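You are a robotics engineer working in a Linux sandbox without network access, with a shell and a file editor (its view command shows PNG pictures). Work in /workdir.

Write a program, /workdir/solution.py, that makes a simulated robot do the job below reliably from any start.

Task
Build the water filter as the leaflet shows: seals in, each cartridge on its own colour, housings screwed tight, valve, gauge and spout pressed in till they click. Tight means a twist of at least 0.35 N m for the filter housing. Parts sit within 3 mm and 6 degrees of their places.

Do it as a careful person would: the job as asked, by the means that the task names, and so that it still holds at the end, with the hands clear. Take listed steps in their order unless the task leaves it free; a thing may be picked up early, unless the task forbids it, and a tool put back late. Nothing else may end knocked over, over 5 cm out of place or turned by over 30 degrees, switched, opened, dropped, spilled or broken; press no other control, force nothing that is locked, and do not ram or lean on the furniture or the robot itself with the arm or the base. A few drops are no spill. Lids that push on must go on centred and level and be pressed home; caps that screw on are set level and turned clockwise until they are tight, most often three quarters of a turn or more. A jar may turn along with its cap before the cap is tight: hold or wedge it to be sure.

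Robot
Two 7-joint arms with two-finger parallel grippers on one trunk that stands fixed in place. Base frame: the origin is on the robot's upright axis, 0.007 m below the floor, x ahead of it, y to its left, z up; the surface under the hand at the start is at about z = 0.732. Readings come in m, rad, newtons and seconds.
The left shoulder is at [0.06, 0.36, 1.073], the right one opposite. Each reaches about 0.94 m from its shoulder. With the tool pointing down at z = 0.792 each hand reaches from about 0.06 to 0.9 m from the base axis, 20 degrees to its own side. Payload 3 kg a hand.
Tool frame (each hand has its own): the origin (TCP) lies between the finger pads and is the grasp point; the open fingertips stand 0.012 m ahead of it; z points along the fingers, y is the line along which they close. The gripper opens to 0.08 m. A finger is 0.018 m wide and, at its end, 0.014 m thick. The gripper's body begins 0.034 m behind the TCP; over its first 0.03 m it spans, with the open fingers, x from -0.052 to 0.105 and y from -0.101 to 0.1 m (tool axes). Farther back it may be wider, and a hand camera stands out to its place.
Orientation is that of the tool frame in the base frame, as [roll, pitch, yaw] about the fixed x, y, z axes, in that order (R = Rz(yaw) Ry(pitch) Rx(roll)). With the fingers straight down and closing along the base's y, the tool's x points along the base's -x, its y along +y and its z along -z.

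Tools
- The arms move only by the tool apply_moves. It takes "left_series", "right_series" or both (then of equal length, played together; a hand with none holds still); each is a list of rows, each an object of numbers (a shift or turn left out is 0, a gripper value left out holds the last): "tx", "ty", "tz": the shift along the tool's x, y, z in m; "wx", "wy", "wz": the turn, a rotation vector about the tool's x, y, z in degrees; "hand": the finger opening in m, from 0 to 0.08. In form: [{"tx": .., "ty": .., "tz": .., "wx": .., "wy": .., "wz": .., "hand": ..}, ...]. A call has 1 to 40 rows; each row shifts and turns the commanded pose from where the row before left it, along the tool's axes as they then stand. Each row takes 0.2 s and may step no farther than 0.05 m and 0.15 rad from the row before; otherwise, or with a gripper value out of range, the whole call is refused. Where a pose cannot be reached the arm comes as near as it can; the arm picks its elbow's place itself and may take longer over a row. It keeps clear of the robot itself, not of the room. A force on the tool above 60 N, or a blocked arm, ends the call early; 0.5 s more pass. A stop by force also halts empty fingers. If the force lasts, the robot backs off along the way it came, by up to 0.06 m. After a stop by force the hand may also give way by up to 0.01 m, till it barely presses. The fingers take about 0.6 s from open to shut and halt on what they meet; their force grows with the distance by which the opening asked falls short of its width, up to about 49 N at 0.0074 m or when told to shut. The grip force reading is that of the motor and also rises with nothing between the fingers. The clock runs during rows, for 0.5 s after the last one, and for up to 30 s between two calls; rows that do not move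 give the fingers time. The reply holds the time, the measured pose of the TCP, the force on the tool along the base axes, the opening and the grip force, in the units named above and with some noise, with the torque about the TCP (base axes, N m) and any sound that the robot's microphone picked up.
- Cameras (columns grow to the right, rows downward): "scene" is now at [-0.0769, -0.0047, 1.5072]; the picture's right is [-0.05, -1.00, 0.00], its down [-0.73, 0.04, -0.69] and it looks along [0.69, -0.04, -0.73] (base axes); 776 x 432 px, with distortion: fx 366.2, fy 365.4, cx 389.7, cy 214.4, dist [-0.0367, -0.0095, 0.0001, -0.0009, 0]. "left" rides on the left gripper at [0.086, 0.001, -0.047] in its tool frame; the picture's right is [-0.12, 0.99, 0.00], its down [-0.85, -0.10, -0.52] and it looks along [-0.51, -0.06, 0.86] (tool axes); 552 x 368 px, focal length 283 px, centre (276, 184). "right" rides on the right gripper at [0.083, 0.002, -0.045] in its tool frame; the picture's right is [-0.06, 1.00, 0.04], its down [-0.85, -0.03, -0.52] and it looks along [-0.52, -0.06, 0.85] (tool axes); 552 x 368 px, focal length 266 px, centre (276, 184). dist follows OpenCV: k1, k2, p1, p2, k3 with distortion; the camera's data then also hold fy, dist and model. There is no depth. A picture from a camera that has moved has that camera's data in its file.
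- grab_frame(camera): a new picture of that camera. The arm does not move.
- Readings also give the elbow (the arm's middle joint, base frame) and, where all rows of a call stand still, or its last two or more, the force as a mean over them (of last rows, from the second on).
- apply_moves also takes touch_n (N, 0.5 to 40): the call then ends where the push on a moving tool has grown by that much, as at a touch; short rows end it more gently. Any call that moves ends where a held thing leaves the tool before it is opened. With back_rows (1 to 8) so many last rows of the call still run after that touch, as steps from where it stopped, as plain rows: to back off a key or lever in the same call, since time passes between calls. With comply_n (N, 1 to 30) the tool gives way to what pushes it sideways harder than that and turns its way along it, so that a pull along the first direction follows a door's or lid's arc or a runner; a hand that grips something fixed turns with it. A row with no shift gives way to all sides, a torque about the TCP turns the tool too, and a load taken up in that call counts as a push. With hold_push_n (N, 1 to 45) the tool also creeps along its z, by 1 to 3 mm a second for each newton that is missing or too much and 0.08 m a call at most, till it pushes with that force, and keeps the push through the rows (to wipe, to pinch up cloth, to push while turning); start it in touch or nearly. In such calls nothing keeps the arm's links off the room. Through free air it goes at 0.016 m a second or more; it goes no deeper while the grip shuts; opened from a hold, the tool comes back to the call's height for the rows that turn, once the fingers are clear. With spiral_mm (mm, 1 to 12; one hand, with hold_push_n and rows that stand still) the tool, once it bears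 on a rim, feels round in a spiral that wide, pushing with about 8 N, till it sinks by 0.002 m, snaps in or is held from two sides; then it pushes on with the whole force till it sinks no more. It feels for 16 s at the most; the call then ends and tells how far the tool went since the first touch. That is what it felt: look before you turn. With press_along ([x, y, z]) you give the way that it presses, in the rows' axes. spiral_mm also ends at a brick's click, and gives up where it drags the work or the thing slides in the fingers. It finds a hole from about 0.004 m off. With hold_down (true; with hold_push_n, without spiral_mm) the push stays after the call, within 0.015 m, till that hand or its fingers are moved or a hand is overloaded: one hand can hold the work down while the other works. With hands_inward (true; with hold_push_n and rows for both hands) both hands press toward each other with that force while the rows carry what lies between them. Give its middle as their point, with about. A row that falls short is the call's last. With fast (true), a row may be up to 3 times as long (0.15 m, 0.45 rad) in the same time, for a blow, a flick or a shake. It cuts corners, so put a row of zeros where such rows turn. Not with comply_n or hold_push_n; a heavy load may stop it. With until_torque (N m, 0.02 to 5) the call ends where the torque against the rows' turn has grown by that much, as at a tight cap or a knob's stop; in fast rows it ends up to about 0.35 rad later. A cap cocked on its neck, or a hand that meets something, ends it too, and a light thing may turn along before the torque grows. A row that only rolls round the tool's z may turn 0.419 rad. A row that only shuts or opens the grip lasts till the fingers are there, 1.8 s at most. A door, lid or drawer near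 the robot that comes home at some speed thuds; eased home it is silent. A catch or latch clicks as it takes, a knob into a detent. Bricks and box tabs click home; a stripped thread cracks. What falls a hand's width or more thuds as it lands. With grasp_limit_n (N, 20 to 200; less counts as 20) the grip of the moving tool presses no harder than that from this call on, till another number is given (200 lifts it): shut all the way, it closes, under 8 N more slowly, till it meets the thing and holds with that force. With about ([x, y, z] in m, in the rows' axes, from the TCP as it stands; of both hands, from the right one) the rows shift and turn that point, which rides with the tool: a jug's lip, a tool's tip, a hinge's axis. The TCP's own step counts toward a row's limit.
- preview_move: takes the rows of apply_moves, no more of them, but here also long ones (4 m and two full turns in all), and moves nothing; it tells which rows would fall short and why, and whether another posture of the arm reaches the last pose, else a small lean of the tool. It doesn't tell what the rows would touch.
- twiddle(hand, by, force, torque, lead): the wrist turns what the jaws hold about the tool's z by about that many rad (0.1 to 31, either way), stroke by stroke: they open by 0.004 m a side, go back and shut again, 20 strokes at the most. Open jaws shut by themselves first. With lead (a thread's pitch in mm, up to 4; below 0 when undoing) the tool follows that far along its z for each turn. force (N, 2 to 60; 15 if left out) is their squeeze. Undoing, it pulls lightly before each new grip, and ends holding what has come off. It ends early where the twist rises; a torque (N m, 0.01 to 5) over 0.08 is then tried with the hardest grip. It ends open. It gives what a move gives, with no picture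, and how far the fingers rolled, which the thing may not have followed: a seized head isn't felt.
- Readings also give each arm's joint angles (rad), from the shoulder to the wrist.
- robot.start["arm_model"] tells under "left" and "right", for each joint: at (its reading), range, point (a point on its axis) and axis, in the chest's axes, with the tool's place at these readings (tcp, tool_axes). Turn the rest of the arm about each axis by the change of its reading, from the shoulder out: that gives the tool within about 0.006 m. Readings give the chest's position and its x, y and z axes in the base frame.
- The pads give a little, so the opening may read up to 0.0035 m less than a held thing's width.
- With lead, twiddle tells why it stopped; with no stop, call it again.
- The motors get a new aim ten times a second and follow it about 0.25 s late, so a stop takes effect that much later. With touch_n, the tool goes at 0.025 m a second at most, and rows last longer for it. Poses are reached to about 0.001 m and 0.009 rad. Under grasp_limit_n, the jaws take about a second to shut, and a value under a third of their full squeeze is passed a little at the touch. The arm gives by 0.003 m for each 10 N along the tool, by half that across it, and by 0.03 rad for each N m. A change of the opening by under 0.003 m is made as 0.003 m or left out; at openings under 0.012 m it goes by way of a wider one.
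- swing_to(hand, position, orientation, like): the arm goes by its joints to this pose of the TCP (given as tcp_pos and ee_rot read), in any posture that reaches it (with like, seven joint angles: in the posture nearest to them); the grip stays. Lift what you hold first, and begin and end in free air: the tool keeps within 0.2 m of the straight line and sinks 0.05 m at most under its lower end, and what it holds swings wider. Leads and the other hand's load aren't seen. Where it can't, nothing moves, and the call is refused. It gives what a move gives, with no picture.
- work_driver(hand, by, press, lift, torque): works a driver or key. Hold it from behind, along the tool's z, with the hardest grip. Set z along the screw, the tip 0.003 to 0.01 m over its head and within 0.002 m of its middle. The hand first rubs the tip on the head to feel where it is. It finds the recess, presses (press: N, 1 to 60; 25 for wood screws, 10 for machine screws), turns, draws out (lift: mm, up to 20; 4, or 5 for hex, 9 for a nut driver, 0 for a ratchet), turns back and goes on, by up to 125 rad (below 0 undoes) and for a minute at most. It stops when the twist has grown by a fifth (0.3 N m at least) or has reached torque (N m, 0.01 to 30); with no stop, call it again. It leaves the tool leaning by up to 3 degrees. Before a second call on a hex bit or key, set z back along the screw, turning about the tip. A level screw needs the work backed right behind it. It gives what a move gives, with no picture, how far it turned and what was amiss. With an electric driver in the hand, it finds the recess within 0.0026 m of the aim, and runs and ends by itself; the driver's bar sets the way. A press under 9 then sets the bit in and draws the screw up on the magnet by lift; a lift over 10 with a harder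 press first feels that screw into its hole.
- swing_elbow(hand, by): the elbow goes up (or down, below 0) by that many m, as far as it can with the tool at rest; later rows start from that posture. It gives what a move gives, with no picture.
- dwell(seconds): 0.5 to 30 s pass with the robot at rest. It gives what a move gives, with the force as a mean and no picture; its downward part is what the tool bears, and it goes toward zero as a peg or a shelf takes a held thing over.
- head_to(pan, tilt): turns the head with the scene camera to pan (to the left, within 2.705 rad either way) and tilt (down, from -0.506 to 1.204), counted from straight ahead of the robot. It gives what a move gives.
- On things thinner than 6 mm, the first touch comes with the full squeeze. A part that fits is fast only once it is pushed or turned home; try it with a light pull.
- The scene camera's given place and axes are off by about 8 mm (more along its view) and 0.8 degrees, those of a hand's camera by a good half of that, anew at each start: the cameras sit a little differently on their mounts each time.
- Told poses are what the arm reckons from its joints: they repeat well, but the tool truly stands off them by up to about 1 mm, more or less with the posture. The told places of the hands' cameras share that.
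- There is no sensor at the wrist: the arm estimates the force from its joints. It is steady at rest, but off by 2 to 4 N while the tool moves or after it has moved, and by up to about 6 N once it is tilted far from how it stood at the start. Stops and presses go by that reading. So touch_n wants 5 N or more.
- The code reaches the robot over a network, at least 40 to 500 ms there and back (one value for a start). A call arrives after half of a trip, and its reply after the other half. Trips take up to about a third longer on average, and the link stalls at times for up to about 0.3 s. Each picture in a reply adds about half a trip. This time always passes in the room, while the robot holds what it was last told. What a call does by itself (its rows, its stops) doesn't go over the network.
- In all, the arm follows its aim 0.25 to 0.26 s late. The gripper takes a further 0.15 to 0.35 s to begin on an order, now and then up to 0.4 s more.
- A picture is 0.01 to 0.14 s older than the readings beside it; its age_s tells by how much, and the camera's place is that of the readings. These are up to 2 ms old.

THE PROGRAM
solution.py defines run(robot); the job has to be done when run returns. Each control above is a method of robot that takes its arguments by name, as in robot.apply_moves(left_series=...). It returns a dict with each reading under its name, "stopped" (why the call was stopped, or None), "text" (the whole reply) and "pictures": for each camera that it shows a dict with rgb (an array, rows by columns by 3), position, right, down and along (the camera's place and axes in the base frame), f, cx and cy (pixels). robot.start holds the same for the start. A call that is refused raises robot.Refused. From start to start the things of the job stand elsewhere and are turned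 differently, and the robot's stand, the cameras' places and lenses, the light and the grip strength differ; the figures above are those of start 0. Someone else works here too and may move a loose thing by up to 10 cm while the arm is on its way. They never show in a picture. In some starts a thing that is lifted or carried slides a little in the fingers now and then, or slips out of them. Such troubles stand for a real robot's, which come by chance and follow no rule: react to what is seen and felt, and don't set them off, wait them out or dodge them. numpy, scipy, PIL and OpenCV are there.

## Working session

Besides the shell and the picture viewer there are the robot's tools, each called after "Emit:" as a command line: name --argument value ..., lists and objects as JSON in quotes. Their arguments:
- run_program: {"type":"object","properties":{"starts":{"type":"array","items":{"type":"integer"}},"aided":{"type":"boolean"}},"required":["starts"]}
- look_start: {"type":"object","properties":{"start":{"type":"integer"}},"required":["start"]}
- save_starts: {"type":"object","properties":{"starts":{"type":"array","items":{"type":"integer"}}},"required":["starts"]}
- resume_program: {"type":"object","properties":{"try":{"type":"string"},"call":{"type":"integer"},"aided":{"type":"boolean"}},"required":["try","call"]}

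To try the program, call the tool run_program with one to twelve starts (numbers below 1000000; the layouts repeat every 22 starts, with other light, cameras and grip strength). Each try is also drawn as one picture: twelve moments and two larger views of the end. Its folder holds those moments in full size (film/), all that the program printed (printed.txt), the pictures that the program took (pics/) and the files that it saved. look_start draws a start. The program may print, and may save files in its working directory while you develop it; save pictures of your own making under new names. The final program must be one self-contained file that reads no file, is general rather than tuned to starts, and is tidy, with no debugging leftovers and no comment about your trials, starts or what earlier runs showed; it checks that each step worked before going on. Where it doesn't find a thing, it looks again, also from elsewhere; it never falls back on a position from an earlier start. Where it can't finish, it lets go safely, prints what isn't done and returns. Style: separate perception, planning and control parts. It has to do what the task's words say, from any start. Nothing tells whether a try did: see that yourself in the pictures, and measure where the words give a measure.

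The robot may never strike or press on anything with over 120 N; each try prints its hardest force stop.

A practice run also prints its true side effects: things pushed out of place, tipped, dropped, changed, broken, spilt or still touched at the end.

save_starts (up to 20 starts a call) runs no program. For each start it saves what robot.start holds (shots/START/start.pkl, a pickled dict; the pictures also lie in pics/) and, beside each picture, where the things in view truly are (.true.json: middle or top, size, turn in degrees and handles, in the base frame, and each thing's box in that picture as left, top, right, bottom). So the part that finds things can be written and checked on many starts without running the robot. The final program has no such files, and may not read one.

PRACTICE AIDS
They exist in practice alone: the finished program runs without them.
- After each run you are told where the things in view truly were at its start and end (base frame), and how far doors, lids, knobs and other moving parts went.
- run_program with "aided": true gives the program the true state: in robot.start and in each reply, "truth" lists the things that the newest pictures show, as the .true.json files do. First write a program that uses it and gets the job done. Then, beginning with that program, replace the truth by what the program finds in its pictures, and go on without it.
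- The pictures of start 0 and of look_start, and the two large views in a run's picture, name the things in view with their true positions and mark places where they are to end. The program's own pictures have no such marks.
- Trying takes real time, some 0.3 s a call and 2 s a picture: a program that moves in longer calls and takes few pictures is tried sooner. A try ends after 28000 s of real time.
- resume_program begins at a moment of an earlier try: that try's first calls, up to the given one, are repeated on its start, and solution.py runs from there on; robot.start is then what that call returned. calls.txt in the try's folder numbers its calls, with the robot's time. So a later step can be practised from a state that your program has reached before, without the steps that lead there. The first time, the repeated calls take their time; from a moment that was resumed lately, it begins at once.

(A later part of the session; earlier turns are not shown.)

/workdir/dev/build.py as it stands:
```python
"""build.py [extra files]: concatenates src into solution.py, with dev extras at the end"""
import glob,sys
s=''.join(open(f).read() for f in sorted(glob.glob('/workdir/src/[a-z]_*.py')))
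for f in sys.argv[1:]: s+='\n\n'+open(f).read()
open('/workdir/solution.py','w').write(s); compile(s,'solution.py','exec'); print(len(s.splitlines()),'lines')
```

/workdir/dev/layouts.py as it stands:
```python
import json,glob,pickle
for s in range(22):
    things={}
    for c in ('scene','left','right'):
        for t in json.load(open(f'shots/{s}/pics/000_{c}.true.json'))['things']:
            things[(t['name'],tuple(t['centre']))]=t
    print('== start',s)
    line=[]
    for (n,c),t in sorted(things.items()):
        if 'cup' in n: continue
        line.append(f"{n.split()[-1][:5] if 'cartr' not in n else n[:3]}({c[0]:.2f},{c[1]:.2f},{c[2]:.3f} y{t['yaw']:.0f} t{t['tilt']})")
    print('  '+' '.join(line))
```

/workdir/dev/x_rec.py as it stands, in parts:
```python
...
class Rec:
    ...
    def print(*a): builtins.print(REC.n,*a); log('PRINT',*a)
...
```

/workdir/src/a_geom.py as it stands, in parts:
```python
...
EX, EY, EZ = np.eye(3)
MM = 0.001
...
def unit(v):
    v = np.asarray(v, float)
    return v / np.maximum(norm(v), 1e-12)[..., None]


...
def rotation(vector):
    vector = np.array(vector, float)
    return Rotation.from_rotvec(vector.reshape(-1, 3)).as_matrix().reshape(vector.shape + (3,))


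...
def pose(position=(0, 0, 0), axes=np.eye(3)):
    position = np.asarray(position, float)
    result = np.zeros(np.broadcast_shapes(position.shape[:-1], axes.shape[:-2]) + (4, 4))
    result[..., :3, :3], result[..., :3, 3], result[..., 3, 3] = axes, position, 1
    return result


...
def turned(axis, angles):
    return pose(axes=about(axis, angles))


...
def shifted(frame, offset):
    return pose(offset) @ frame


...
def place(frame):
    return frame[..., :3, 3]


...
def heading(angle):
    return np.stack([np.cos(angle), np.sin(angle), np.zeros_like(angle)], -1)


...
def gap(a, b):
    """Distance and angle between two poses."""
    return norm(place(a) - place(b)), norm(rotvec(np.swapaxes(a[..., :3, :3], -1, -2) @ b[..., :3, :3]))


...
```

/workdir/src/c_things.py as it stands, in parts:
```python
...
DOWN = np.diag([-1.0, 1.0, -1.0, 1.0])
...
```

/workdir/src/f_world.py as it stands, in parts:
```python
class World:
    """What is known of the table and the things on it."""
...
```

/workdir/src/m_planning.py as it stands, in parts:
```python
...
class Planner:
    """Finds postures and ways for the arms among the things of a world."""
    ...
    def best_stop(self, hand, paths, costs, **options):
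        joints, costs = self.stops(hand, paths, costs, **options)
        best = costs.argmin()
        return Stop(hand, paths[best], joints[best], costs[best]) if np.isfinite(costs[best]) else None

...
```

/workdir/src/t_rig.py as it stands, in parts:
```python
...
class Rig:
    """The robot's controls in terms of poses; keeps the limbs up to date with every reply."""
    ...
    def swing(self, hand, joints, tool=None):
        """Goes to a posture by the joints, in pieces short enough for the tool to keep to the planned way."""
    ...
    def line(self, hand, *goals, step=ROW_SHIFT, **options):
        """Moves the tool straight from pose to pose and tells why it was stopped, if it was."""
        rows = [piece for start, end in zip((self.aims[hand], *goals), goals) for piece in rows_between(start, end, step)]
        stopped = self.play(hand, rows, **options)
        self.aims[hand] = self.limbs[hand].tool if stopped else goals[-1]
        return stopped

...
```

```bash
cd /workdir && cat dev/vis.py dev/worlds.py dev/q1.py dev/load.py dev/fake.py; python dev/layouts.py | head -60
```

```text
from load import *
import time
def survey(n):
    d=pickle.load(open(f'/workdir/data/s{n}.pkl','rb')); arms={h:Arm(d['start'],h) for h in HANDS}
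    cams={h:Camera(d['mounts'][h]) for h in HANDS}; views=[]
    for c,p,l in d['views'][1:]:
        L={h:Limb(arms[h],*l[h]) for h in HANDS}
        views.append(View(p,cams[c],np.vstack([carried(L[c].tool,finger_balls(L[c].opening)),L[other(c)].balls()])))
    G=Grid((.42,-.4),(.85,.35),.01).points(.73).reshape(-1,3)
    for c in cams.values():
        px=[v.rgb[tuple(v.project(G[v.shows(G)])[0].astype(int).T[::-1])] for v in views if v.camera is c]; c.grey=np.median(np.vstack(px),0)
    return d,cams,views
def draw(v,things,sc=1,crop=None,others=None):
    im=cv2.resize(np.clip(v.rgb/v.camera.grey*95,0,255).astype(np.uint8)[...,::-1],None,fx=sc,fy=sc,interpolation=cv2.INTER_CUBIC)
    for t in things:
        l=outline(t,place(v.pose),max(.002,5/sc*norm(t.middle-place(v.pose))/v.focal),others or things); l=l[v.shows(l.points)]
        for p in (v.project(l.points)[0]+.5)*sc-.5:
            x,y=int(round(p[0])),int(round(p[1])); im[y:y+1+(sc>1),x:x+1+(sc>1)]=(0,255,0)
    if crop is not None:
        c=((v.project(crop[0])[0]+.5)*sc).astype(int); r=crop[1]; im=np.pad(im,((r,r),(r,r),(0,0))); c=np.clip(c,0,[552*sc-1,368*sc-1]).astype(int); im=im[c[1]:c[1]+2*r,c[0]:c[0]+2*r]
    return cv2.resize(im,(552*sc,368*sc)) if crop is None else im
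def sheet(ims,f,nc=3):
    ims=list(ims)
    while len(ims)%nc: ims.append(ims[0]*0)
    cv2.imwrite(f,np.vstack([np.hstack(ims[i:i+nc]) for i in range(0,len(ims),nc)]))
NAMES={'base':BASE,'red seal':SEAL,'white sed':CARTRIDGES['white'],'black carb':CARTRIDGES['black'],'orange min':CARTRIDGES['orange'],'housing':HOUSING,'valve':VALVE,'gauge':GAUGE,'spout':SPOUT,'block':BLOCK,'rest':REST,'leaflet':LEAFLET}
def truths(d,kind): return [t for t in d['truth'] for k,v in NAMES.items() if v is kind and k in t['name']]
from vis import *
KINDS={k.name:k for k in [BASE,SEAL,HOUSING,VALVE,GAUGE,SPOUT,BLOCK,REST,LEAFLET,*CARTRIDGES.values()]}
def world(n):
    d=pickle.load(open(f'/workdir/data/w{n}.pkl','rb')); w=World(d['table']); w.things=[Thing(KINDS[k],p) for k,p in d['things']]
    w.clutter=Clutter(Grid((.22,-.95),(1.2,.95),.005),{}); w.clutter.gaps=d['gaps']
    limbs={h:Limb(Arm(d['start'],h),np.array(d['start'][h+'_joint angles']),None,.08) for h in HANDS}
    P=Planner(w,limbs); w.mark_extent()
    for h,l in limbs.items(): l.joints=P.rest_posture(h); l.tool=l.arm.tool(l.joints)
    return w,P
if __name__=='__main__':
  for n in map(int,sys.argv[1:]):
    d,cams,views=survey(n); w=World(.727); lo,hi=(.22,-.95),(1.2,.95)
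    s,base=Search(views,w,lo,hi).find(BASE,2,height=12)
    for r in (15,5): fit([on_table(base,15,8,12,.2)]+[Unknown(cams[h],3,.3) for h in HANDS],views,[],r*MM)
    w.table=base.pose[2,3]; w.things.append(base)
    for kind in (LEAFLET,BLOCK,SEAL,SEAL,SEAL,REST,HOUSING,HOUSING,HOUSING,*CARTRIDGES.values(),VALVE,GAUGE,SPOUT,LEAFLET):
        S=Search(views,w,*((lo,hi) if kind is LEAFLET else ((.25,-.72),(1.05,.65))))
        if kind is SPOUT: s,t=S.best([(1,Thing(SPOUT,w.all_of(BLOCK)[0].pose@turned(EZ,a)@SPOUT_IN_BLOCK)) for a in (0,np.pi)],tilt=3)
        else: s,t=S.find(kind,12 if 'black' in kind.name else 5)
        if t is not None and (kind is not LEAFLET or s>.28): w.things.append(t)
    w.clutter=Search(views,w,lo,hi).clutter()
    pickle.dump(dict(table=w.table,things=[(t.kind.name,t.pose) for t in w.things],gaps=w.clutter.gaps,start=d['start']),open(f'/workdir/data/w{n}.pkl','wb'))
from worlds import *
for n in map(int,sys.argv[1:]):
    w,P=world(n); T=Tactician(P); out=[]; t0=time.time(); done=[]
    def drag(handle,W,*a):
      out.append('%.3f'%T.stretch(w.base.pose,W))
      for _ in range(2):
        h=T.drag(handle,W,*a)
        if h: 
          f=h.tools[-2]@inverse(h.tools[1])@w.base.pose; g=gap(f,w.base.pose); w.base.pose=f; w.follow_base(); out.append('DRAG %.0f/%.0f c%.1f ->%.3f'%(g[0]*1e3,g[1]/DEG,h.cost,T.stretch(f,W)))
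    drag(w.base,SOCKET_WRISTS,.77,.795)
    for seat in SEATS:
        if seat.kind is VALVE: drag(done[6],PORT_WRISTS,.73,.78)
        ts=[t for t in w.all_of(seat.kind) if t not in done]
        for t in sorted(ts,key=lambda t:-T.taking(t).costs.min()) if seat.kind is HOUSING else ts:
            h,D=T.pick(t,seat)
            if h: break
        s=f"{seat.kind.name[:2]}:"+(f"{h.hand[0]}{np.degrees(h.grasp.tilt):.0f}/{(D or h).cost:.1f}" if h else f"X")+'D'*bool(D)
        t.pose=seat.frame(w.base,seat.home); done.append(t); w.mount(t)
        if t.kind is HOUSING:
            try: h,ang=T.stroke(t,-4.3,[g for g in t.kind.grasps if g.tilt<.01]); s+=f"[{-ang:.1f}/{h.cost:.1f}]" if h.cost>1.1 else ''
            except Failure: s+='[X]'
        if t.kind in FITTINGS or t.kind is HOUSING or not h or h.cost>1.5: out.append(s)
    print(n,' '.join(out),'t%.0f'%(time.time()-t0),flush=True)
import glob,sys,pickle,numpy as np
np.set_printoptions(precision=4,suppress=True,linewidth=170)
import os; NV=int(os.environ.get("NV",99))
for f in sorted(glob.glob('/workdir/src/[a-y]_*.py')): exec(compile(open(f).read(),f,'exec'),globals())
"""kinematic stand-in for the robot"""
from load import *
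class Fake:
    class Refused(Exception): pass
    def __init__(s,n):
        s.start=pickle.load(open(f'/workdir/shots/{n}/start.pkl','rb')); s.arms={h:Arm(s.start,h) for h in HANDS}
        s.q={h:np.array(s.start[h+'_joint angles']) for h in HANDS}; s.w={h:.08 for h in HANDS}; s.n=0
    def reply(s):
        r=dict(s.start); s.n+=1
        for h in HANDS:
            T=s.arms[h].tool(s.q[h]); r[h+'_tcp_pos']=place(T); r[h+'_ee_rot']=Rotation.from_matrix(T[:3,:3]).as_euler('xyz'); r[h+'_joint angles']=s.q[h]; r[h+'_width']=s.w[h]
        return r
    def swing_to(s,hand,position,orientation,like): s.q[hand]=np.array(like); return s.reply()
    def apply_moves(s,**kw):
        for h in HANDS:
            for r in kw.get(h+'_series',[]):
                a=s.arms[h]; T=a.tool(s.q[h])@pose([r.get(k,0) for k in('tx','ty','tz')],rotation(np.radians([r.get(k,0) for k in('wx','wy','wz')])))
                Q=a.solve(T[None])[0]; s.q[h]=Q[np.nanargmin(norm(Q-s.q[h]))]; s.w[h]=r.get('hand',s.w[h])
        return s.reply()
    def grab_frame(s,camera): return {'pictures':s.start['pictures']}
== start 0
  bla(0.56,0.25,0.782 y-127 t0) base(0.55,0.11,0.757 y156 t0) housi(0.58,-0.22,0.761 y-19 t90) housi(0.69,-0.13,0.761 y43 t90) housi(0.78,-0.42,0.761 y54 t90) block(0.73,-0.24,0.743 y-107 t0) valve(0.68,-0.31,0.740 y-130 t90) ora(0.70,0.25,0.782 y111 t0) gauge(0.50,-0.07,0.745 y140 t66) seal(0.81,0.12,0.748 y16 t0) seal(0.83,0.04,0.748 y-172 t0) seal(0.84,-0.05,0.748 y169 t0) spout(0.79,-0.29,0.815 y-107 t3) whi(0.81,0.29,0.782 y-25 t0)
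== start 1
  bla(0.72,0.34,0.767 y-125 t0) base(0.54,0.08,0.742 y6 t0) housi(0.43,0.26,0.781 y-160 t0) housi(0.44,-0.20,0.745 y81 t90) housi(0.48,-0.11,0.745 y98 t90) block(0.69,-0.21,0.728 y-109 t0) valve(0.60,-0.24,0.724 y98 t90) ora(0.73,-0.07,0.767 y159 t0) gauge(0.84,-0.18,0.729 y101 t66) seal(0.77,0.00,0.733 y179 t0) seal(0.78,0.10,0.733 y172 t0) seal(0.79,0.17,0.733 y-174 t0) spout(0.74,-0.26,0.799 y-109 t3) whi(0.67,0.29,0.767 y157 t0)
== start 2
  bla(0.72,0.39,0.784 y-147 t0) base(0.57,0.21,0.759 y-119 t0) housi(0.48,0.01,0.762 y-79 t90) housi(0.54,-0.18,0.762 y3 t90) housi(0.76,-0.18,0.762 y58 t90) block(0.76,-0.11,0.745 y-97 t0) valve(0.75,-0.06,0.744 y69 t90) ora(0.81,0.37,0.784 y-50 t0) gauge(0.75,0.02,0.747 y33 t66) seal(0.75,0.11,0.750 y-21 t0) seal(0.77,0.20,0.750 y-4 t0) seal(0.79,0.28,0.750 y154 t0) spout(0.82,-0.15,0.817 y-97 t3) whi(0.55,0.43,0.784 y-177 t0)
== start 3
  bla(0.85,-0.01,0.782 y67 t0) base(0.53,-0.20,0.757 y174 t0) housi(0.64,-0.00,0.796 y147 t0) housi(0.72,-0.39,0.760 y-130 t90) housi(0.80,-0.53,0.760 y-29 t90) block(0.64,-0.48,0.743 y-113 t0) valve(0.61,-0.56,0.740 y-94 t90) ora(0.61,-0.32,0.782 y-133 t0) gauge(0.46,-0.36,0.745 y-2 t66) seal(0.76,-0.25,0.748 y-17 t0) seal(0.78,-0.17,0.748 y-17 t0) seal(0.81,-0.09,0.748 y-17 t0) spout(0.69,-0.53,0.815 y-113 t3) whi(0.71,0.03,0.782 y-141 t0)
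== start 4
  bla(0.72,0.06,0.781 y33 t0) base(0.66,-0.16,0.756 y-89 t0) housi(0.46,-0.41,0.760 y-4 t90) housi(0.57,-0.34,0.760 y44 t90) housi(0.76,-0.37,0.760 y-107 t90) valve(0.69,-0.45,0.739 y-97 t90) ora(0.54,-0.04,0.781 y24 t0) gauge(0.51,-0.53,0.749 y-114 t92) seal(0.81,-0.24,0.747 y10 t0) seal(0.81,-0.16,0.747 y-1 t0) seal(0.83,-0.07,0.747 y-168 t0) spout(0.78,-0.57,0.814 y-103 t3) whi(0.82,0.04,0.781 y112 t0)
== start 5
  bla(0.59,0.22,0.781 y123 t0) base(0.56,0.06,0.756 y-170 t0) housi(0.49,-0.09,0.760 y124 t90) housi(0.63,-0.22,0.760 y88 t90) housi(0.84,-0.17,0.760 y-164 t90) valve(0.77,-0.41,0.739 y27 t90) ora(0.71,0.23,0.781 y-135 t0) gauge(0.68,-0.11,0.744 y132 t66) seal(0.74,0.14,0.747 y30 t0) seal(0.78,0.06,0.747 y-174 t0) seal(0.81,-0.01,0.747 y-158 t0) spout(0.84,-0.33,0.814 y-81 t3) whi(0.78,0.20,0.781 y-83 t0)
== start 6
  bla(0.44,0.01,0.768 y-37 t0) base(0.63,-0.11,0.743 y-108 t0) housi(0.39,-0.31,0.746 y-90 t90) housi(0.46,-0.17,0.746 y5 t90) housi(0.58,-0.56,0.746 y-104 t90) block(0.68,-0.41,0.729 y-94 t0) valve(0.66,-0.32,0.726 y-95 t90) ora(0.55,0.14,0.768 y-153 t0) gauge(0.56,-0.32,0.731 y-73 t66) seal(0.72,-0.20,0.734 y145 t0) seal(0.75,-0.12,0.734 y-28 t0) seal(0.78,-0.04,0.734 y-35 t0) rest(0.74,-0.13,0.725 y-112 t0) spout(0.74,-0.44,0.801 y-94 t3) whi(0.70,0.06,0.768 y111 t0)
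== start 7
  bla(0.81,-0.20,0.779 y144 t0) base(0.71,-0.17,0.754 y78 t0) housi(0.39,0.17,0.757 y-78 t90) housi(0.63,0.30,0.757 y99 t90) housi(0.85,-0.07,0.757 y9 t90) block(0.57,0.15,0.740 y108 t0) valve(0.74,0.10,0.737 y-90 t90) leafl(0.40,-0.14,0.862 y93 t0) ora(0.58,-0.35,0.779 y-11 t0) gauge(0.82,0.09,0.742 y-59 t66) seal(0.57,-0.10,0.745 y-11 t0) seal(0.57,-0.27,0.745 y-2 t0) seal(0.57,-0.19,0.745 y-172 t0) rest(0.57,-0.19,0.736 y91 t0) spout(0.50,0.15,0.812 y108 t3) whi(0.46,-0.43,0.779 y79 t0)
== start 8
  bla(0.93,-0.35,0.781 y39 t0) base(0.72,-0.17,0.756 y88 t0) housi(0.42,0.15,0.759 y-94 t90) housi(0.69,0.28,0.759 y-58 t90) housi(0.79,0.04,0.759 y97 t90) block(0.65,0.14,0.742 y102 t0) valve(0.64,0.07,0.739 y-72 t90) leafl(0.42,-0.18,0.864 y95 t0) ora(0.59,-0.33,0.781 y5 t0) gauge(0.50,0.24,0.744 y-105 t65) seal(0.56,-0.06,0.747 y177 t0) seal(0.58,-0.15,0.747 y-7 t0) seal(0.61,-0.24,0.747 y-155 t0) spout(0.58,0.15,0.814 y102 t3) whi(0.88,-0.10,0.781 y-63 t0)
== start 9
  bla(0.78,-0.40,0.782 y16 t0) base(0.71,-0.17,0.757 y97 t0) housi(0.57,0.03,0.760 y124 t90) housi(0.68,0.32,0.760 y-131 t90) housi(0.81,0.12,0.760 y159 t90) block(0.56,0.14,0.743 y93 t0) valve(0.41,0.14,0.739 y19 t90) leafl(0.39,-0.16,0.864 y90 t0) ora(0.57,-0.34,0.782 y117 t0) gauge(0.67,0.06,0.744 y101 t66) seal(0.57,-0.24,0.748 y-23 t0) seal(0.58,-0.15,0.748 y-170 t0) seal(0.58,-0.07,0.748 y6 t0) rest(0.58,-0.15,0.739 y85 t0) spout(0.49,0.17,0.814 y93 t3) whi(0.86,-0.27,0.782 y172 t0)
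== start 10
  bla(0.86,-0.15,0.767 y41 t0) base(0.59,0.01,0.742 y-14 t0) housi(0.70,0.15,0.781 y175 t0) housi(0.78,-0.13,0.746 y-9 t90) housi(0.95,-0.21,0.746 y-105 t90) valve(0.71,-0.23,0.725 y165 t90) ora(0.70,0.27,0.767 y149 t0) gauge(0.65,-0.16,0.734 y-25 t92) seal(0.77,0.21,0.733 y-155 t0) seal(0.77,0.12,0.733 y-152 t0) seal(0.79,0.04,0.733 y-11 t0) spout(0.83,-0.30,0.800 y-74 t3) whi(0.54,0.22,0.767 y165 t0)
== start 11
  bla(0.71,-0.12,0.767 y96 t0) base(0.53,0.08,0.742 y-12 t0) housi(0.51,-0.11,0.746 y108 t90) housi(0.53,0.29,0.781 y175 t0) housi(0.87,-0.17,0.746 y32 t90) block(0.64,-0.22,0.728 y-125 t0) valve(0.52,-0.05,0.725 y-162 t90) ora(0.72,0.33,0.767 y117 t0) gauge(0.77,-0.19,0.730 y-127 t66) seal(0.71,0.05,0.733 y-172 t0) seal(0.73,0.14,0.733 y-43 t0) seal(0.75,0.21,0.733 y3 t0) spout(0.68,-0.29,0.800 y-125 t3) whi(0.80,0.11,0.767 y-126 t0)
== start 12
  bla(0.77,-0.27,0.784 y-88 t0) base(0.45,-0.04,0.759 y-93 t0) housi(0.49,-0.33,0.762 y-129 t90) housi(0.67,-0.23,0.762 y-170 t90) housi(0.72,0.19,0.798 y-176 t0) block(0.67,-0.41,0.745 y-90 t0) valve(0.66,-0.09,0.741 y-98 t90) ora(0.67,0.09,0.784 y166 t0) gauge(0.56,-0.27,0.746 y-140 t66) seal(0.72,-0.04,0.750 y144 t0) seal(0.76,0.03,0.750 y-13 t0) seal(0.80,0.11,0.750 y-12 t0) spout(0.73,-0.45,0.816 y-90 t3) whi(0.60,0.18,0.784 y-81 t0)
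== start 13
  bla(0.94,-0.16,0.783 y-109 t0) base(0.79,-0.05,0.758 y121 t0) housi(0.58,0.08,0.797 y16 t0) housi(0.69,0.11,0.762 y120 t90) housi(0.90,0.18,0.762 y78 t90) block(0.64,0.22,0.744 y94 t0) valve(0.66,0.32,0.741 y-148 t90) leafl(0.54,-0.25,0.866 y106 t0) ora(0.74,-0.26,0.783 y31 t0) gauge(0.75,0.28,0.746 y151 t66) seal(0.62,-0.02,0.749 y-168 t0) seal(0.66,-0.10,0.749 y-119 t0) seal(0.70,-0.18,0.749 y32 t0) rest(0.66,-0.10,0.740 y117 t0) spout(0.57,0.25,0.816 y94 t3) whi(0.92,0.10,0.783 y178 t0)
== start 14
  bla(0.74,0.17,0.785 y155 t0) base(0.49,-0.03,0.760 y-55 t0) housi(0.52,0.20,0.799 y174 t0) housi(0.66,-0.45,0.763 y-151 t90) housi(0.69,-0.18,0.763 y-9 t90) block(0.72,-0.32,0.746 y-92 t0) valve(0.78,-0.20,0.743 y64 t90) ora(0.60,-0.24,0.785 y-178 t0) gauge(0.48,-0.26,0.748 y2 t66) seal(0.76,0.09,0.751 y-174 t0) seal(0.78,0.00,0.751 y18 t0) seal(0.80,-0.08,0.751 y-145 t0) spout(0.79,-0.35,0.818 y-92 t3) whi(0.65,0.20,0.785 y-59 t0)
== start 15
  bla(0.56,0.19,0.779 y76 t0) base(0.54,0.06,0.754 y18 t0) housi(0.46,-0.28,0.757 y48 t90) housi(0.59,-0.10,0.757 y99 t90) housi(0.74,-0.20,0.757 y73 t90) block(0.70,-0.28,0.740 y-93 t0) valve(0.69,-0.36,0.737 y43 t90) ora(0.69,0.25,0.779 y-83 t0) gauge(0.57,-0.20,0.742 y-44 t66) seal(0.74,0.06,0.745 y-33 t0) seal(0.74,-0.10,0.745 y-167 t0) seal(0.74,-0.01,0.745 y-165 t0) spout(0.77,-0.32,0.812 y-93 t3) whi(0.59,0.28,0.779 y-166 t0)
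== start 16
  bla(0.52,-0.34,0.768 y-94 t0) base(0.79,-0.29,0.743 y3 t0) housi(0.31,0.12,0.746 y171 t90) housi(0.69,-0.03,0.746 y40 t90) housi(0.84,0.03,0.746 y-136 t90) block(0.59,0.10,0.729 y108 t0) valve(0.74,0.21,0.725 y-115 t90) ora(0.67,-0.41,0.768 y-137 t0) gauge(0.69,-0.15,0.731 y-163 t65) seal(0.55,-0.18,0.734 y37 t0) seal(0.58,-0.27,0.734 y-129 t0) seal(0.61,-0.34,0.734 y6 t0) rest(0.58,-0.26,0.725 y110 t0) spout(0.52,0.11,0.800 y108 t3) whi(0.80,-0.42,0.768 y-172 t0)
== start 17
  bla(0.44,0.29,0.777 y-145 t0) base(0.68,0.19,0.752 y-84 t0) housi(0.49,0.11,0.755 y157 t90) housi(0.50,-0.06,0.755 y18 t90) housi(0.63,-0.04,0.755 y58 t90) valve(0.86,-0.23,0.735 y56 t90) ora(0.62,0.38,0.777 y32 t0) gauge(0.79,-0.00,0.740 y-56 t65) seal(0.79,0.30,0.743 y29 t0) seal(0.80,0.22,0.743 y166 t0) seal(0.80,0.14,0.743 y-9 t0) spout(0.91,-0.09,0.810 y-69 t3) whi(0.82,0.48,0.777 y7 t0)
== start 18
  bla(0.75,0.28,0.766 y26 t0) base(0.48,0.16,0.741 y-17 t0) housi(0.44,-0.26,0.744 y-77 t90) housi(0.63,-0.05,0.744 y70 t90) housi(0.82,-0.10,0.780 y152 t0) block(0.68,-0.19,0.727 y-90 t0) valve(0.42,-0.03,0.724 y-168 t90) ora(0.67,0.33,0.766 y112 t0) gauge(0.74,-0.09,0.729 y-68 t66) seal(0.71,0.01,0.732 y-166 t0) seal(0.71,0.10,0.732 y-22 t0) seal(0.72,0.19,0.732 y-15 t0) spout(0.75,-0.22,0.799 y-90 t3) whi(0.59,0.33,0.766 y53 t0)
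== start 19
  bla(0.88,0.04,0.769 y151 t0) base(0.76,-0.08,0.744 y118 t0) housi(0.53,0.35,0.747 y106 t90) housi(0.69,0.13,0.747 y107 t90) housi(0.93,0.12,0.747 y-92 t90) block(0.62,0.22,0.730 y95 t0) valve(0.86,0.22,0.727 y-118 t90) leafl(0.47,-0.15,0.852 y99 t0) ora(0.68,-0.30,0.769 y-179 t0) gauge(0.57,0.11,0.732 y18 t66) seal(0.58,-0.01,0.735 y-153 t0) seal(0.60,-0.10,0.735 y7 t0) seal(0.62,-0.17,0.735 y22 t0) rest(0.60,-0.10,0.726 y103 t0) spout(0.55,0.24,0.802 y95 t3) whi(0.76,-0.27,0.769 y164 t0)
== start 20
  bla(0.64,-0.29,0.774 y-179 t0) base(0.88,-0.16,0.749 y-77 t0) housi(0.38,0.09,0.752 y-117 t90) housi(0.63,-0.07,0.752 y39 t90) housi(0.75,0.07,0.752 y174 t90) block(0.57,0.07,0.735 y110 t0) valve(0.48,-0.04,0.732 y-55 t90) ora(0.70,-0.17,0.774 y78 t0) gauge(0.67,0.19,0.737 y-111 t66) seal(0.53,-0.15,0.740 y-167 t0) seal(0.54,-0.23,0.740 y15 t0) seal(0.55,-0.32,0.740 y177 t0) spout(0.50,0.08,0.807 y110 t3) whi(0.52,-0.41,0.774 y55 t0)
== start 21
  bla(0.54,0.27,0.775 y-173 t0) base(0.43,0.06,0.750 y79 t0) housi(0.39,-0.20,0.753 y-55 t90) housi(0.59,0.03,0.753 y41 t90) housi(0.60,0.14,0.753 y-155 t90) block(0.72,-0.18,0.736 y-112 t0) valve(0.51,-0.33,0.732 y-68 t90) ora(0.76,0.23,0.775 y49 t0) gauge(0.55,-0.17,0.737 y-173 t66) seal(0.74,-0.06,0.741 y-167 t0) seal(0.75,0.11,0.741 y165 t0) seal(0.75,0.03,0.741 y17 t0) spout(0.77,-0.23,0.807 y-112 t3) whi(0.66,0.27,0.775 y3 t0)
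```

```bash
cd /workdir && python -c "
import cv2,numpy as np
ims=[cv2.resize(cv2.imread(f'runs/020_start18/pics/{n}.png'),None,fx=1.5,fy=1.5,interpolation=cv2.INTER_CUBIC) for n in ['075_right','076_left']]
cv2.imwrite('dev/a.png',np.hstack(ims))"; cat dev/pp.py; tail -5 runs/020_start18/calls.txt | cut -c1-200
```

```text
"""pp.py RUN scale ncols call... : montage of a run's own pictures"""
import sys,glob,cv2,numpy as np
d=glob.glob(f'/workdir/runs/{sys.argv[1]}*')[0]; sc=float(sys.argv[2]); nc=int(sys.argv[3]); L=[]
for n in sys.argv[4:]:
    im=cv2.resize(cv2.imread(glob.glob(f'{d}/pics/{int(n):03d}_*.png')[0]),None,fx=sc,fy=sc,interpolation=cv2.INTER_CUBIC); cv2.putText(im,n,(4,18),0,.6,(0,255,255),2); L.append(im)
while len(L)%nc: L.append(L[0]*0)
cv2.imwrite('/workdir/dev/a.png',np.vstack([np.hstack(L[i:i+nc]) for i in range(0,len(L),nc)]))
60 123.7 s grab_frame
61 123.9 s grab_frame
62 124.9 s apply_moves
63 125.7 s apply_moves
64 126.8 s apply_moves
```

View /workdir/dev/a.png

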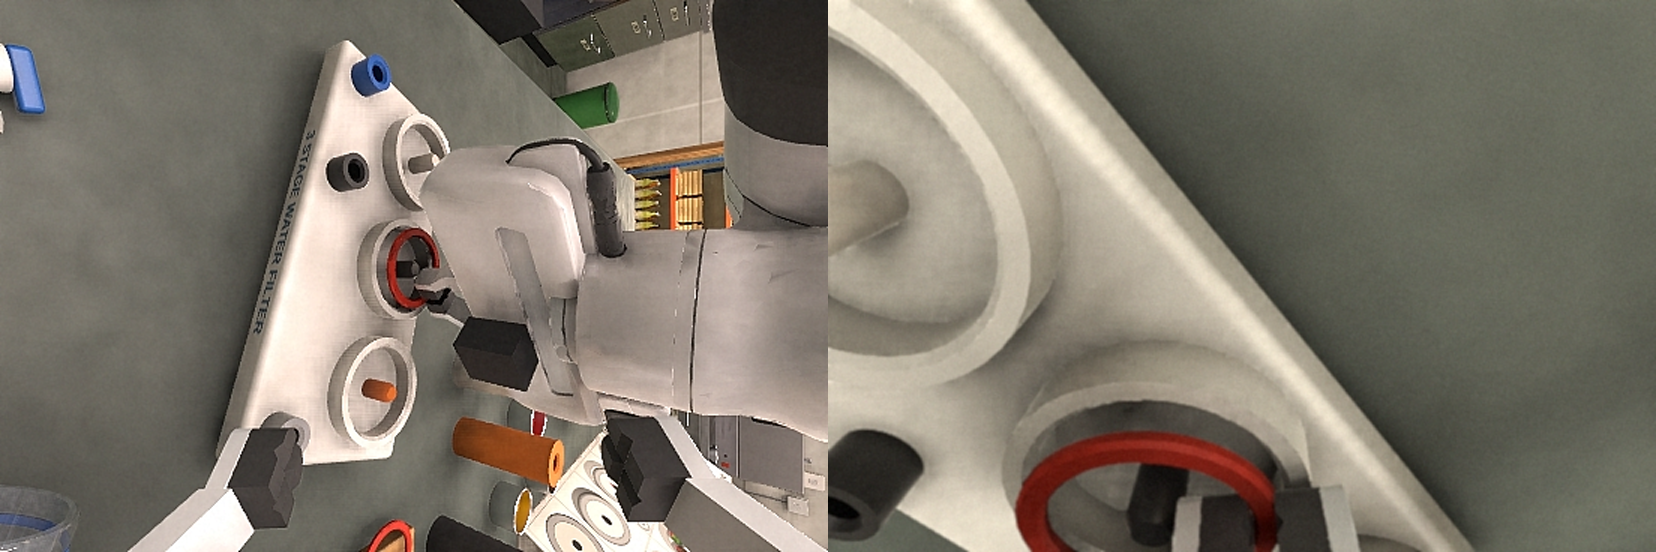

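```bash
cd /workdir && cat > dev/x_dither.py <<'EOF'
import time
def run(robot):
    np.set_printoptions(precision=1,suppress=True,linewidth=200)
    rig=Rig(robot); h='left'; l=rig.limbs[h]; rg=np.random.default_rng(1)
    P=Planner(World(.6),rig.limbs)
    tet=unit(np.array([(1,1,.6),(-1,-1,-.6),(1,-1,-.6),(-1,1,.6)]))
    for T0 in (pose((.55,.2,1.0))@DOWN, pose((.7,.1,1.0))@turned(EY,-.8)@DOWN):
        s=P.best_stop(h,T0[None,None],[0]); rig.swing(h,s.joints[0],T0)
        for mode in ('plain','wait','ditherT','ditherR','circle'):
            out=[]; t0=time.time()
            for i in range(5):
                g=shifted(T0,rg.uniform(-2,2,3)*MM)
                if mode=='plain': way=[g]
                if mode=='wait': way=[g]*12
                if mode=='ditherT': way=[shifted(g,a*MM*tet[k%4]) for k,a in enumerate(np.linspace(4,.5,12))]+[g]
                if mode=='ditherR': way=[shifted(g,a*MM*tet[k%4])@pose(axes=rotation(a*.006*tet[(k+2)%4])) for k,a in enumerate(np.linspace(4,.5,12))]+[g]
                if mode=='circle': way=[shifted(g,a*MM*heading(k*np.pi/2))@pose(axes=rotation(a*.006*heading(k*np.pi/2))) for k,a in enumerate(np.linspace(3,.3,16))]+[g]
                rig.line(h,*way); out.append([*((place(l.tool)-place(g))*1e3),gap(l.tool,g)[1]*1e3])
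            print(mode,'%.1fs'%((time.time()-t0)/5),' '.join(str(np.array(o)) for o in out))
EOF
python dev/build.py dev/x_dither.py
```

```text
2066 lines
```

Emit:
run_program --starts '[18]' --aided true

```text
start 18: the program ran to its end; ended at 148 s after 52 calls; force stops 0; side effects: none; picture: runs/021_start18/film.png
truly, at the start (base frame, m): filter base middle [0.484, 0.163, 0.741], turned -17.0 degrees; red seal middle [0.716, 0.19, 0.732], turned -15.0 degrees; white sediment cartridge middle [0.594, 0.327, 0.766], turned 53.0 degrees; red seal middle [0.714, 0.105, 0.732], turned -22.0 degrees; black carbon cartridge middle [0.751, 0.28, 0.766], turned 26.0 degrees; red seal middle [0.708, 0.013, 0.732], turned -166.0 degrees; orange mineral cartridge middle [0.666, 0.326, 0.766], turned 112.0 degrees; filter housing middle [0.632, -0.047, 0.744], turned 70.0 degrees; filter housing middle [0.439, -0.257, 0.744], turned -77.0 degrees; filter housing middle [0.819, -0.105, 0.78], turned 152.0 degrees; inlet valve middle [0.425, -0.031, 0.724], turned -168.0 degrees; pressure gauge middle [0.741, -0.086, 0.729], turned -68.0 degrees; swan neck spout middle [0.746, -0.222, 0.799], turned -90.0 degrees; fittings block middle [0.676, -0.191, 0.727], turned -90.0 degrees; cardamom cup middle [0.592, 0.399, 0.733], turned 51.0 degrees; chilli cup middle [0.68, 0.455, 0.733], turned -53.0 degrees
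truly, at the end (base frame, m): filter base middle [0.484, 0.163, 0.741], turned -17.0 degrees; red seal middle [0.716, 0.19, 0.732], turned -15.0 degrees; white sediment cartridge middle [0.594, 0.327, 0.766], turned 53.0 degrees; red seal middle [0.714, 0.105, 0.732], turned -22.0 degrees; black carbon cartridge middle [0.751, 0.28, 0.766], turned 26.0 degrees; red seal middle [0.708, 0.013, 0.732], turned -166.0 degrees; orange mineral cartridge middle [0.666, 0.326, 0.766], turned 112.0 degrees; filter housing middle [0.632, -0.047, 0.744], turned 70.0 degrees; filter housing middle [0.439, -0.257, 0.744], turned -77.0 degrees; filter housing middle [0.819, -0.105, 0.78], turned 152.0 degrees; inlet valve middle [0.425, -0.031, 0.724], turned -168.0 degrees; pressure gauge middle [0.741, -0.086, 0.729], turned -68.0 degrees; swan neck spout middle [0.746, -0.222, 0.799], turned -90.0 degrees; seal rest middle [0.715, 0.101, 0.723], turned -93.0 degrees; leaflet middle [0.91, 0.165, 0.849], turned -90.0 degrees; fittings block middle [0.676, -0.191, 0.727], turned -90.0 degrees
plain 0.6s [ 0.4 -0.3 -0.1  3. ] [ 0.1 -0.  -0.4  3. ] [ 0.4 -0.6  0.4  4.6] [-0.1 -0.3  0.2  4.6] [-0.1 -0.7  0.1  3. ]
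wait 1.6s [ 0.2  0.3 -0.4  4.6] [-0.1 -0.3  0.1  4.6] [-0.2 -0.2  0.2  4.6] [-0.2 -0.3  0.2  4.6] [-0.3 -0.7  0.3  4.6]
ditherT 1.8s [ 0.1 -0.1  0.3  4.6] [-0.3 -0.1 -0.2  4.6] [-0.4  0.2 -0.2  3. ] [-0.1  0.5 -0.2  4.6] [-0.1  0.2 -0.5  4.6]
ditherR 1.9s [-0.1  0.9 -0.9  5.4] [-0.2  0.8 -0.5  5.4] [ 0.5  0.6 -0.8  4.4] [ 0.8  0.6 -0.3  5.4] [ 0.4  0.8 -0.8  5.3]
circle 2.2s [ 0.   0.3 -0.4  4.1] [ 0.5  0.1 -0.9  4.9] [ 0.6  0.3 -0.2  2.6] [ 0.   0.2 -0.4  0.7] [ 0.   0.5 -0.5  2.1]
plain 0.5s [-0.2  0.1  0.3  5.6] [ 0.4 -0.   0.4  5.6] [ 0.5 -0.4  0.2  5.6] [ 0.3  0.4 -0.2  5.6] [-0.1 -0.7  0.3  3.3]
wait 1.7s [ 0.1  0.3 -0.1  5.6] [ 0.1 -0.  -0.2  5.6] [-0.2 -0.5  0.1  5.6] [-0.  -0.7  0.1  5.6] [ 0.2 -0.6 -0.5  5.6]
ditherT 1.8s [ 0.3 -0.3  0.4  5.6] [ 0.5  0.1 -0.1  5.6] [ 0.  -0.1  0.   5.6] [ 0.4 -0.1  0.3  5.6] [0.6 0.2 0.1 5.6]
ditherR 1.9s [0.4 0.1 0.9 2.2] [0.7 0.1 0.1 5.6] [ 0.2 -0.   0.4  5.3] [0.  0.1 0.1 4.4] [0.1 0.  0.4 5. ]
circle 2.2s [0.3 0.3 0.2 5.6] [0.2 0.4 0.2 3.1] [0.1 0.2 0.1 3.3] [ 0.1  0.9 -0.1  1.4] [ 0.5  0.5 -0.2  1.9]
```

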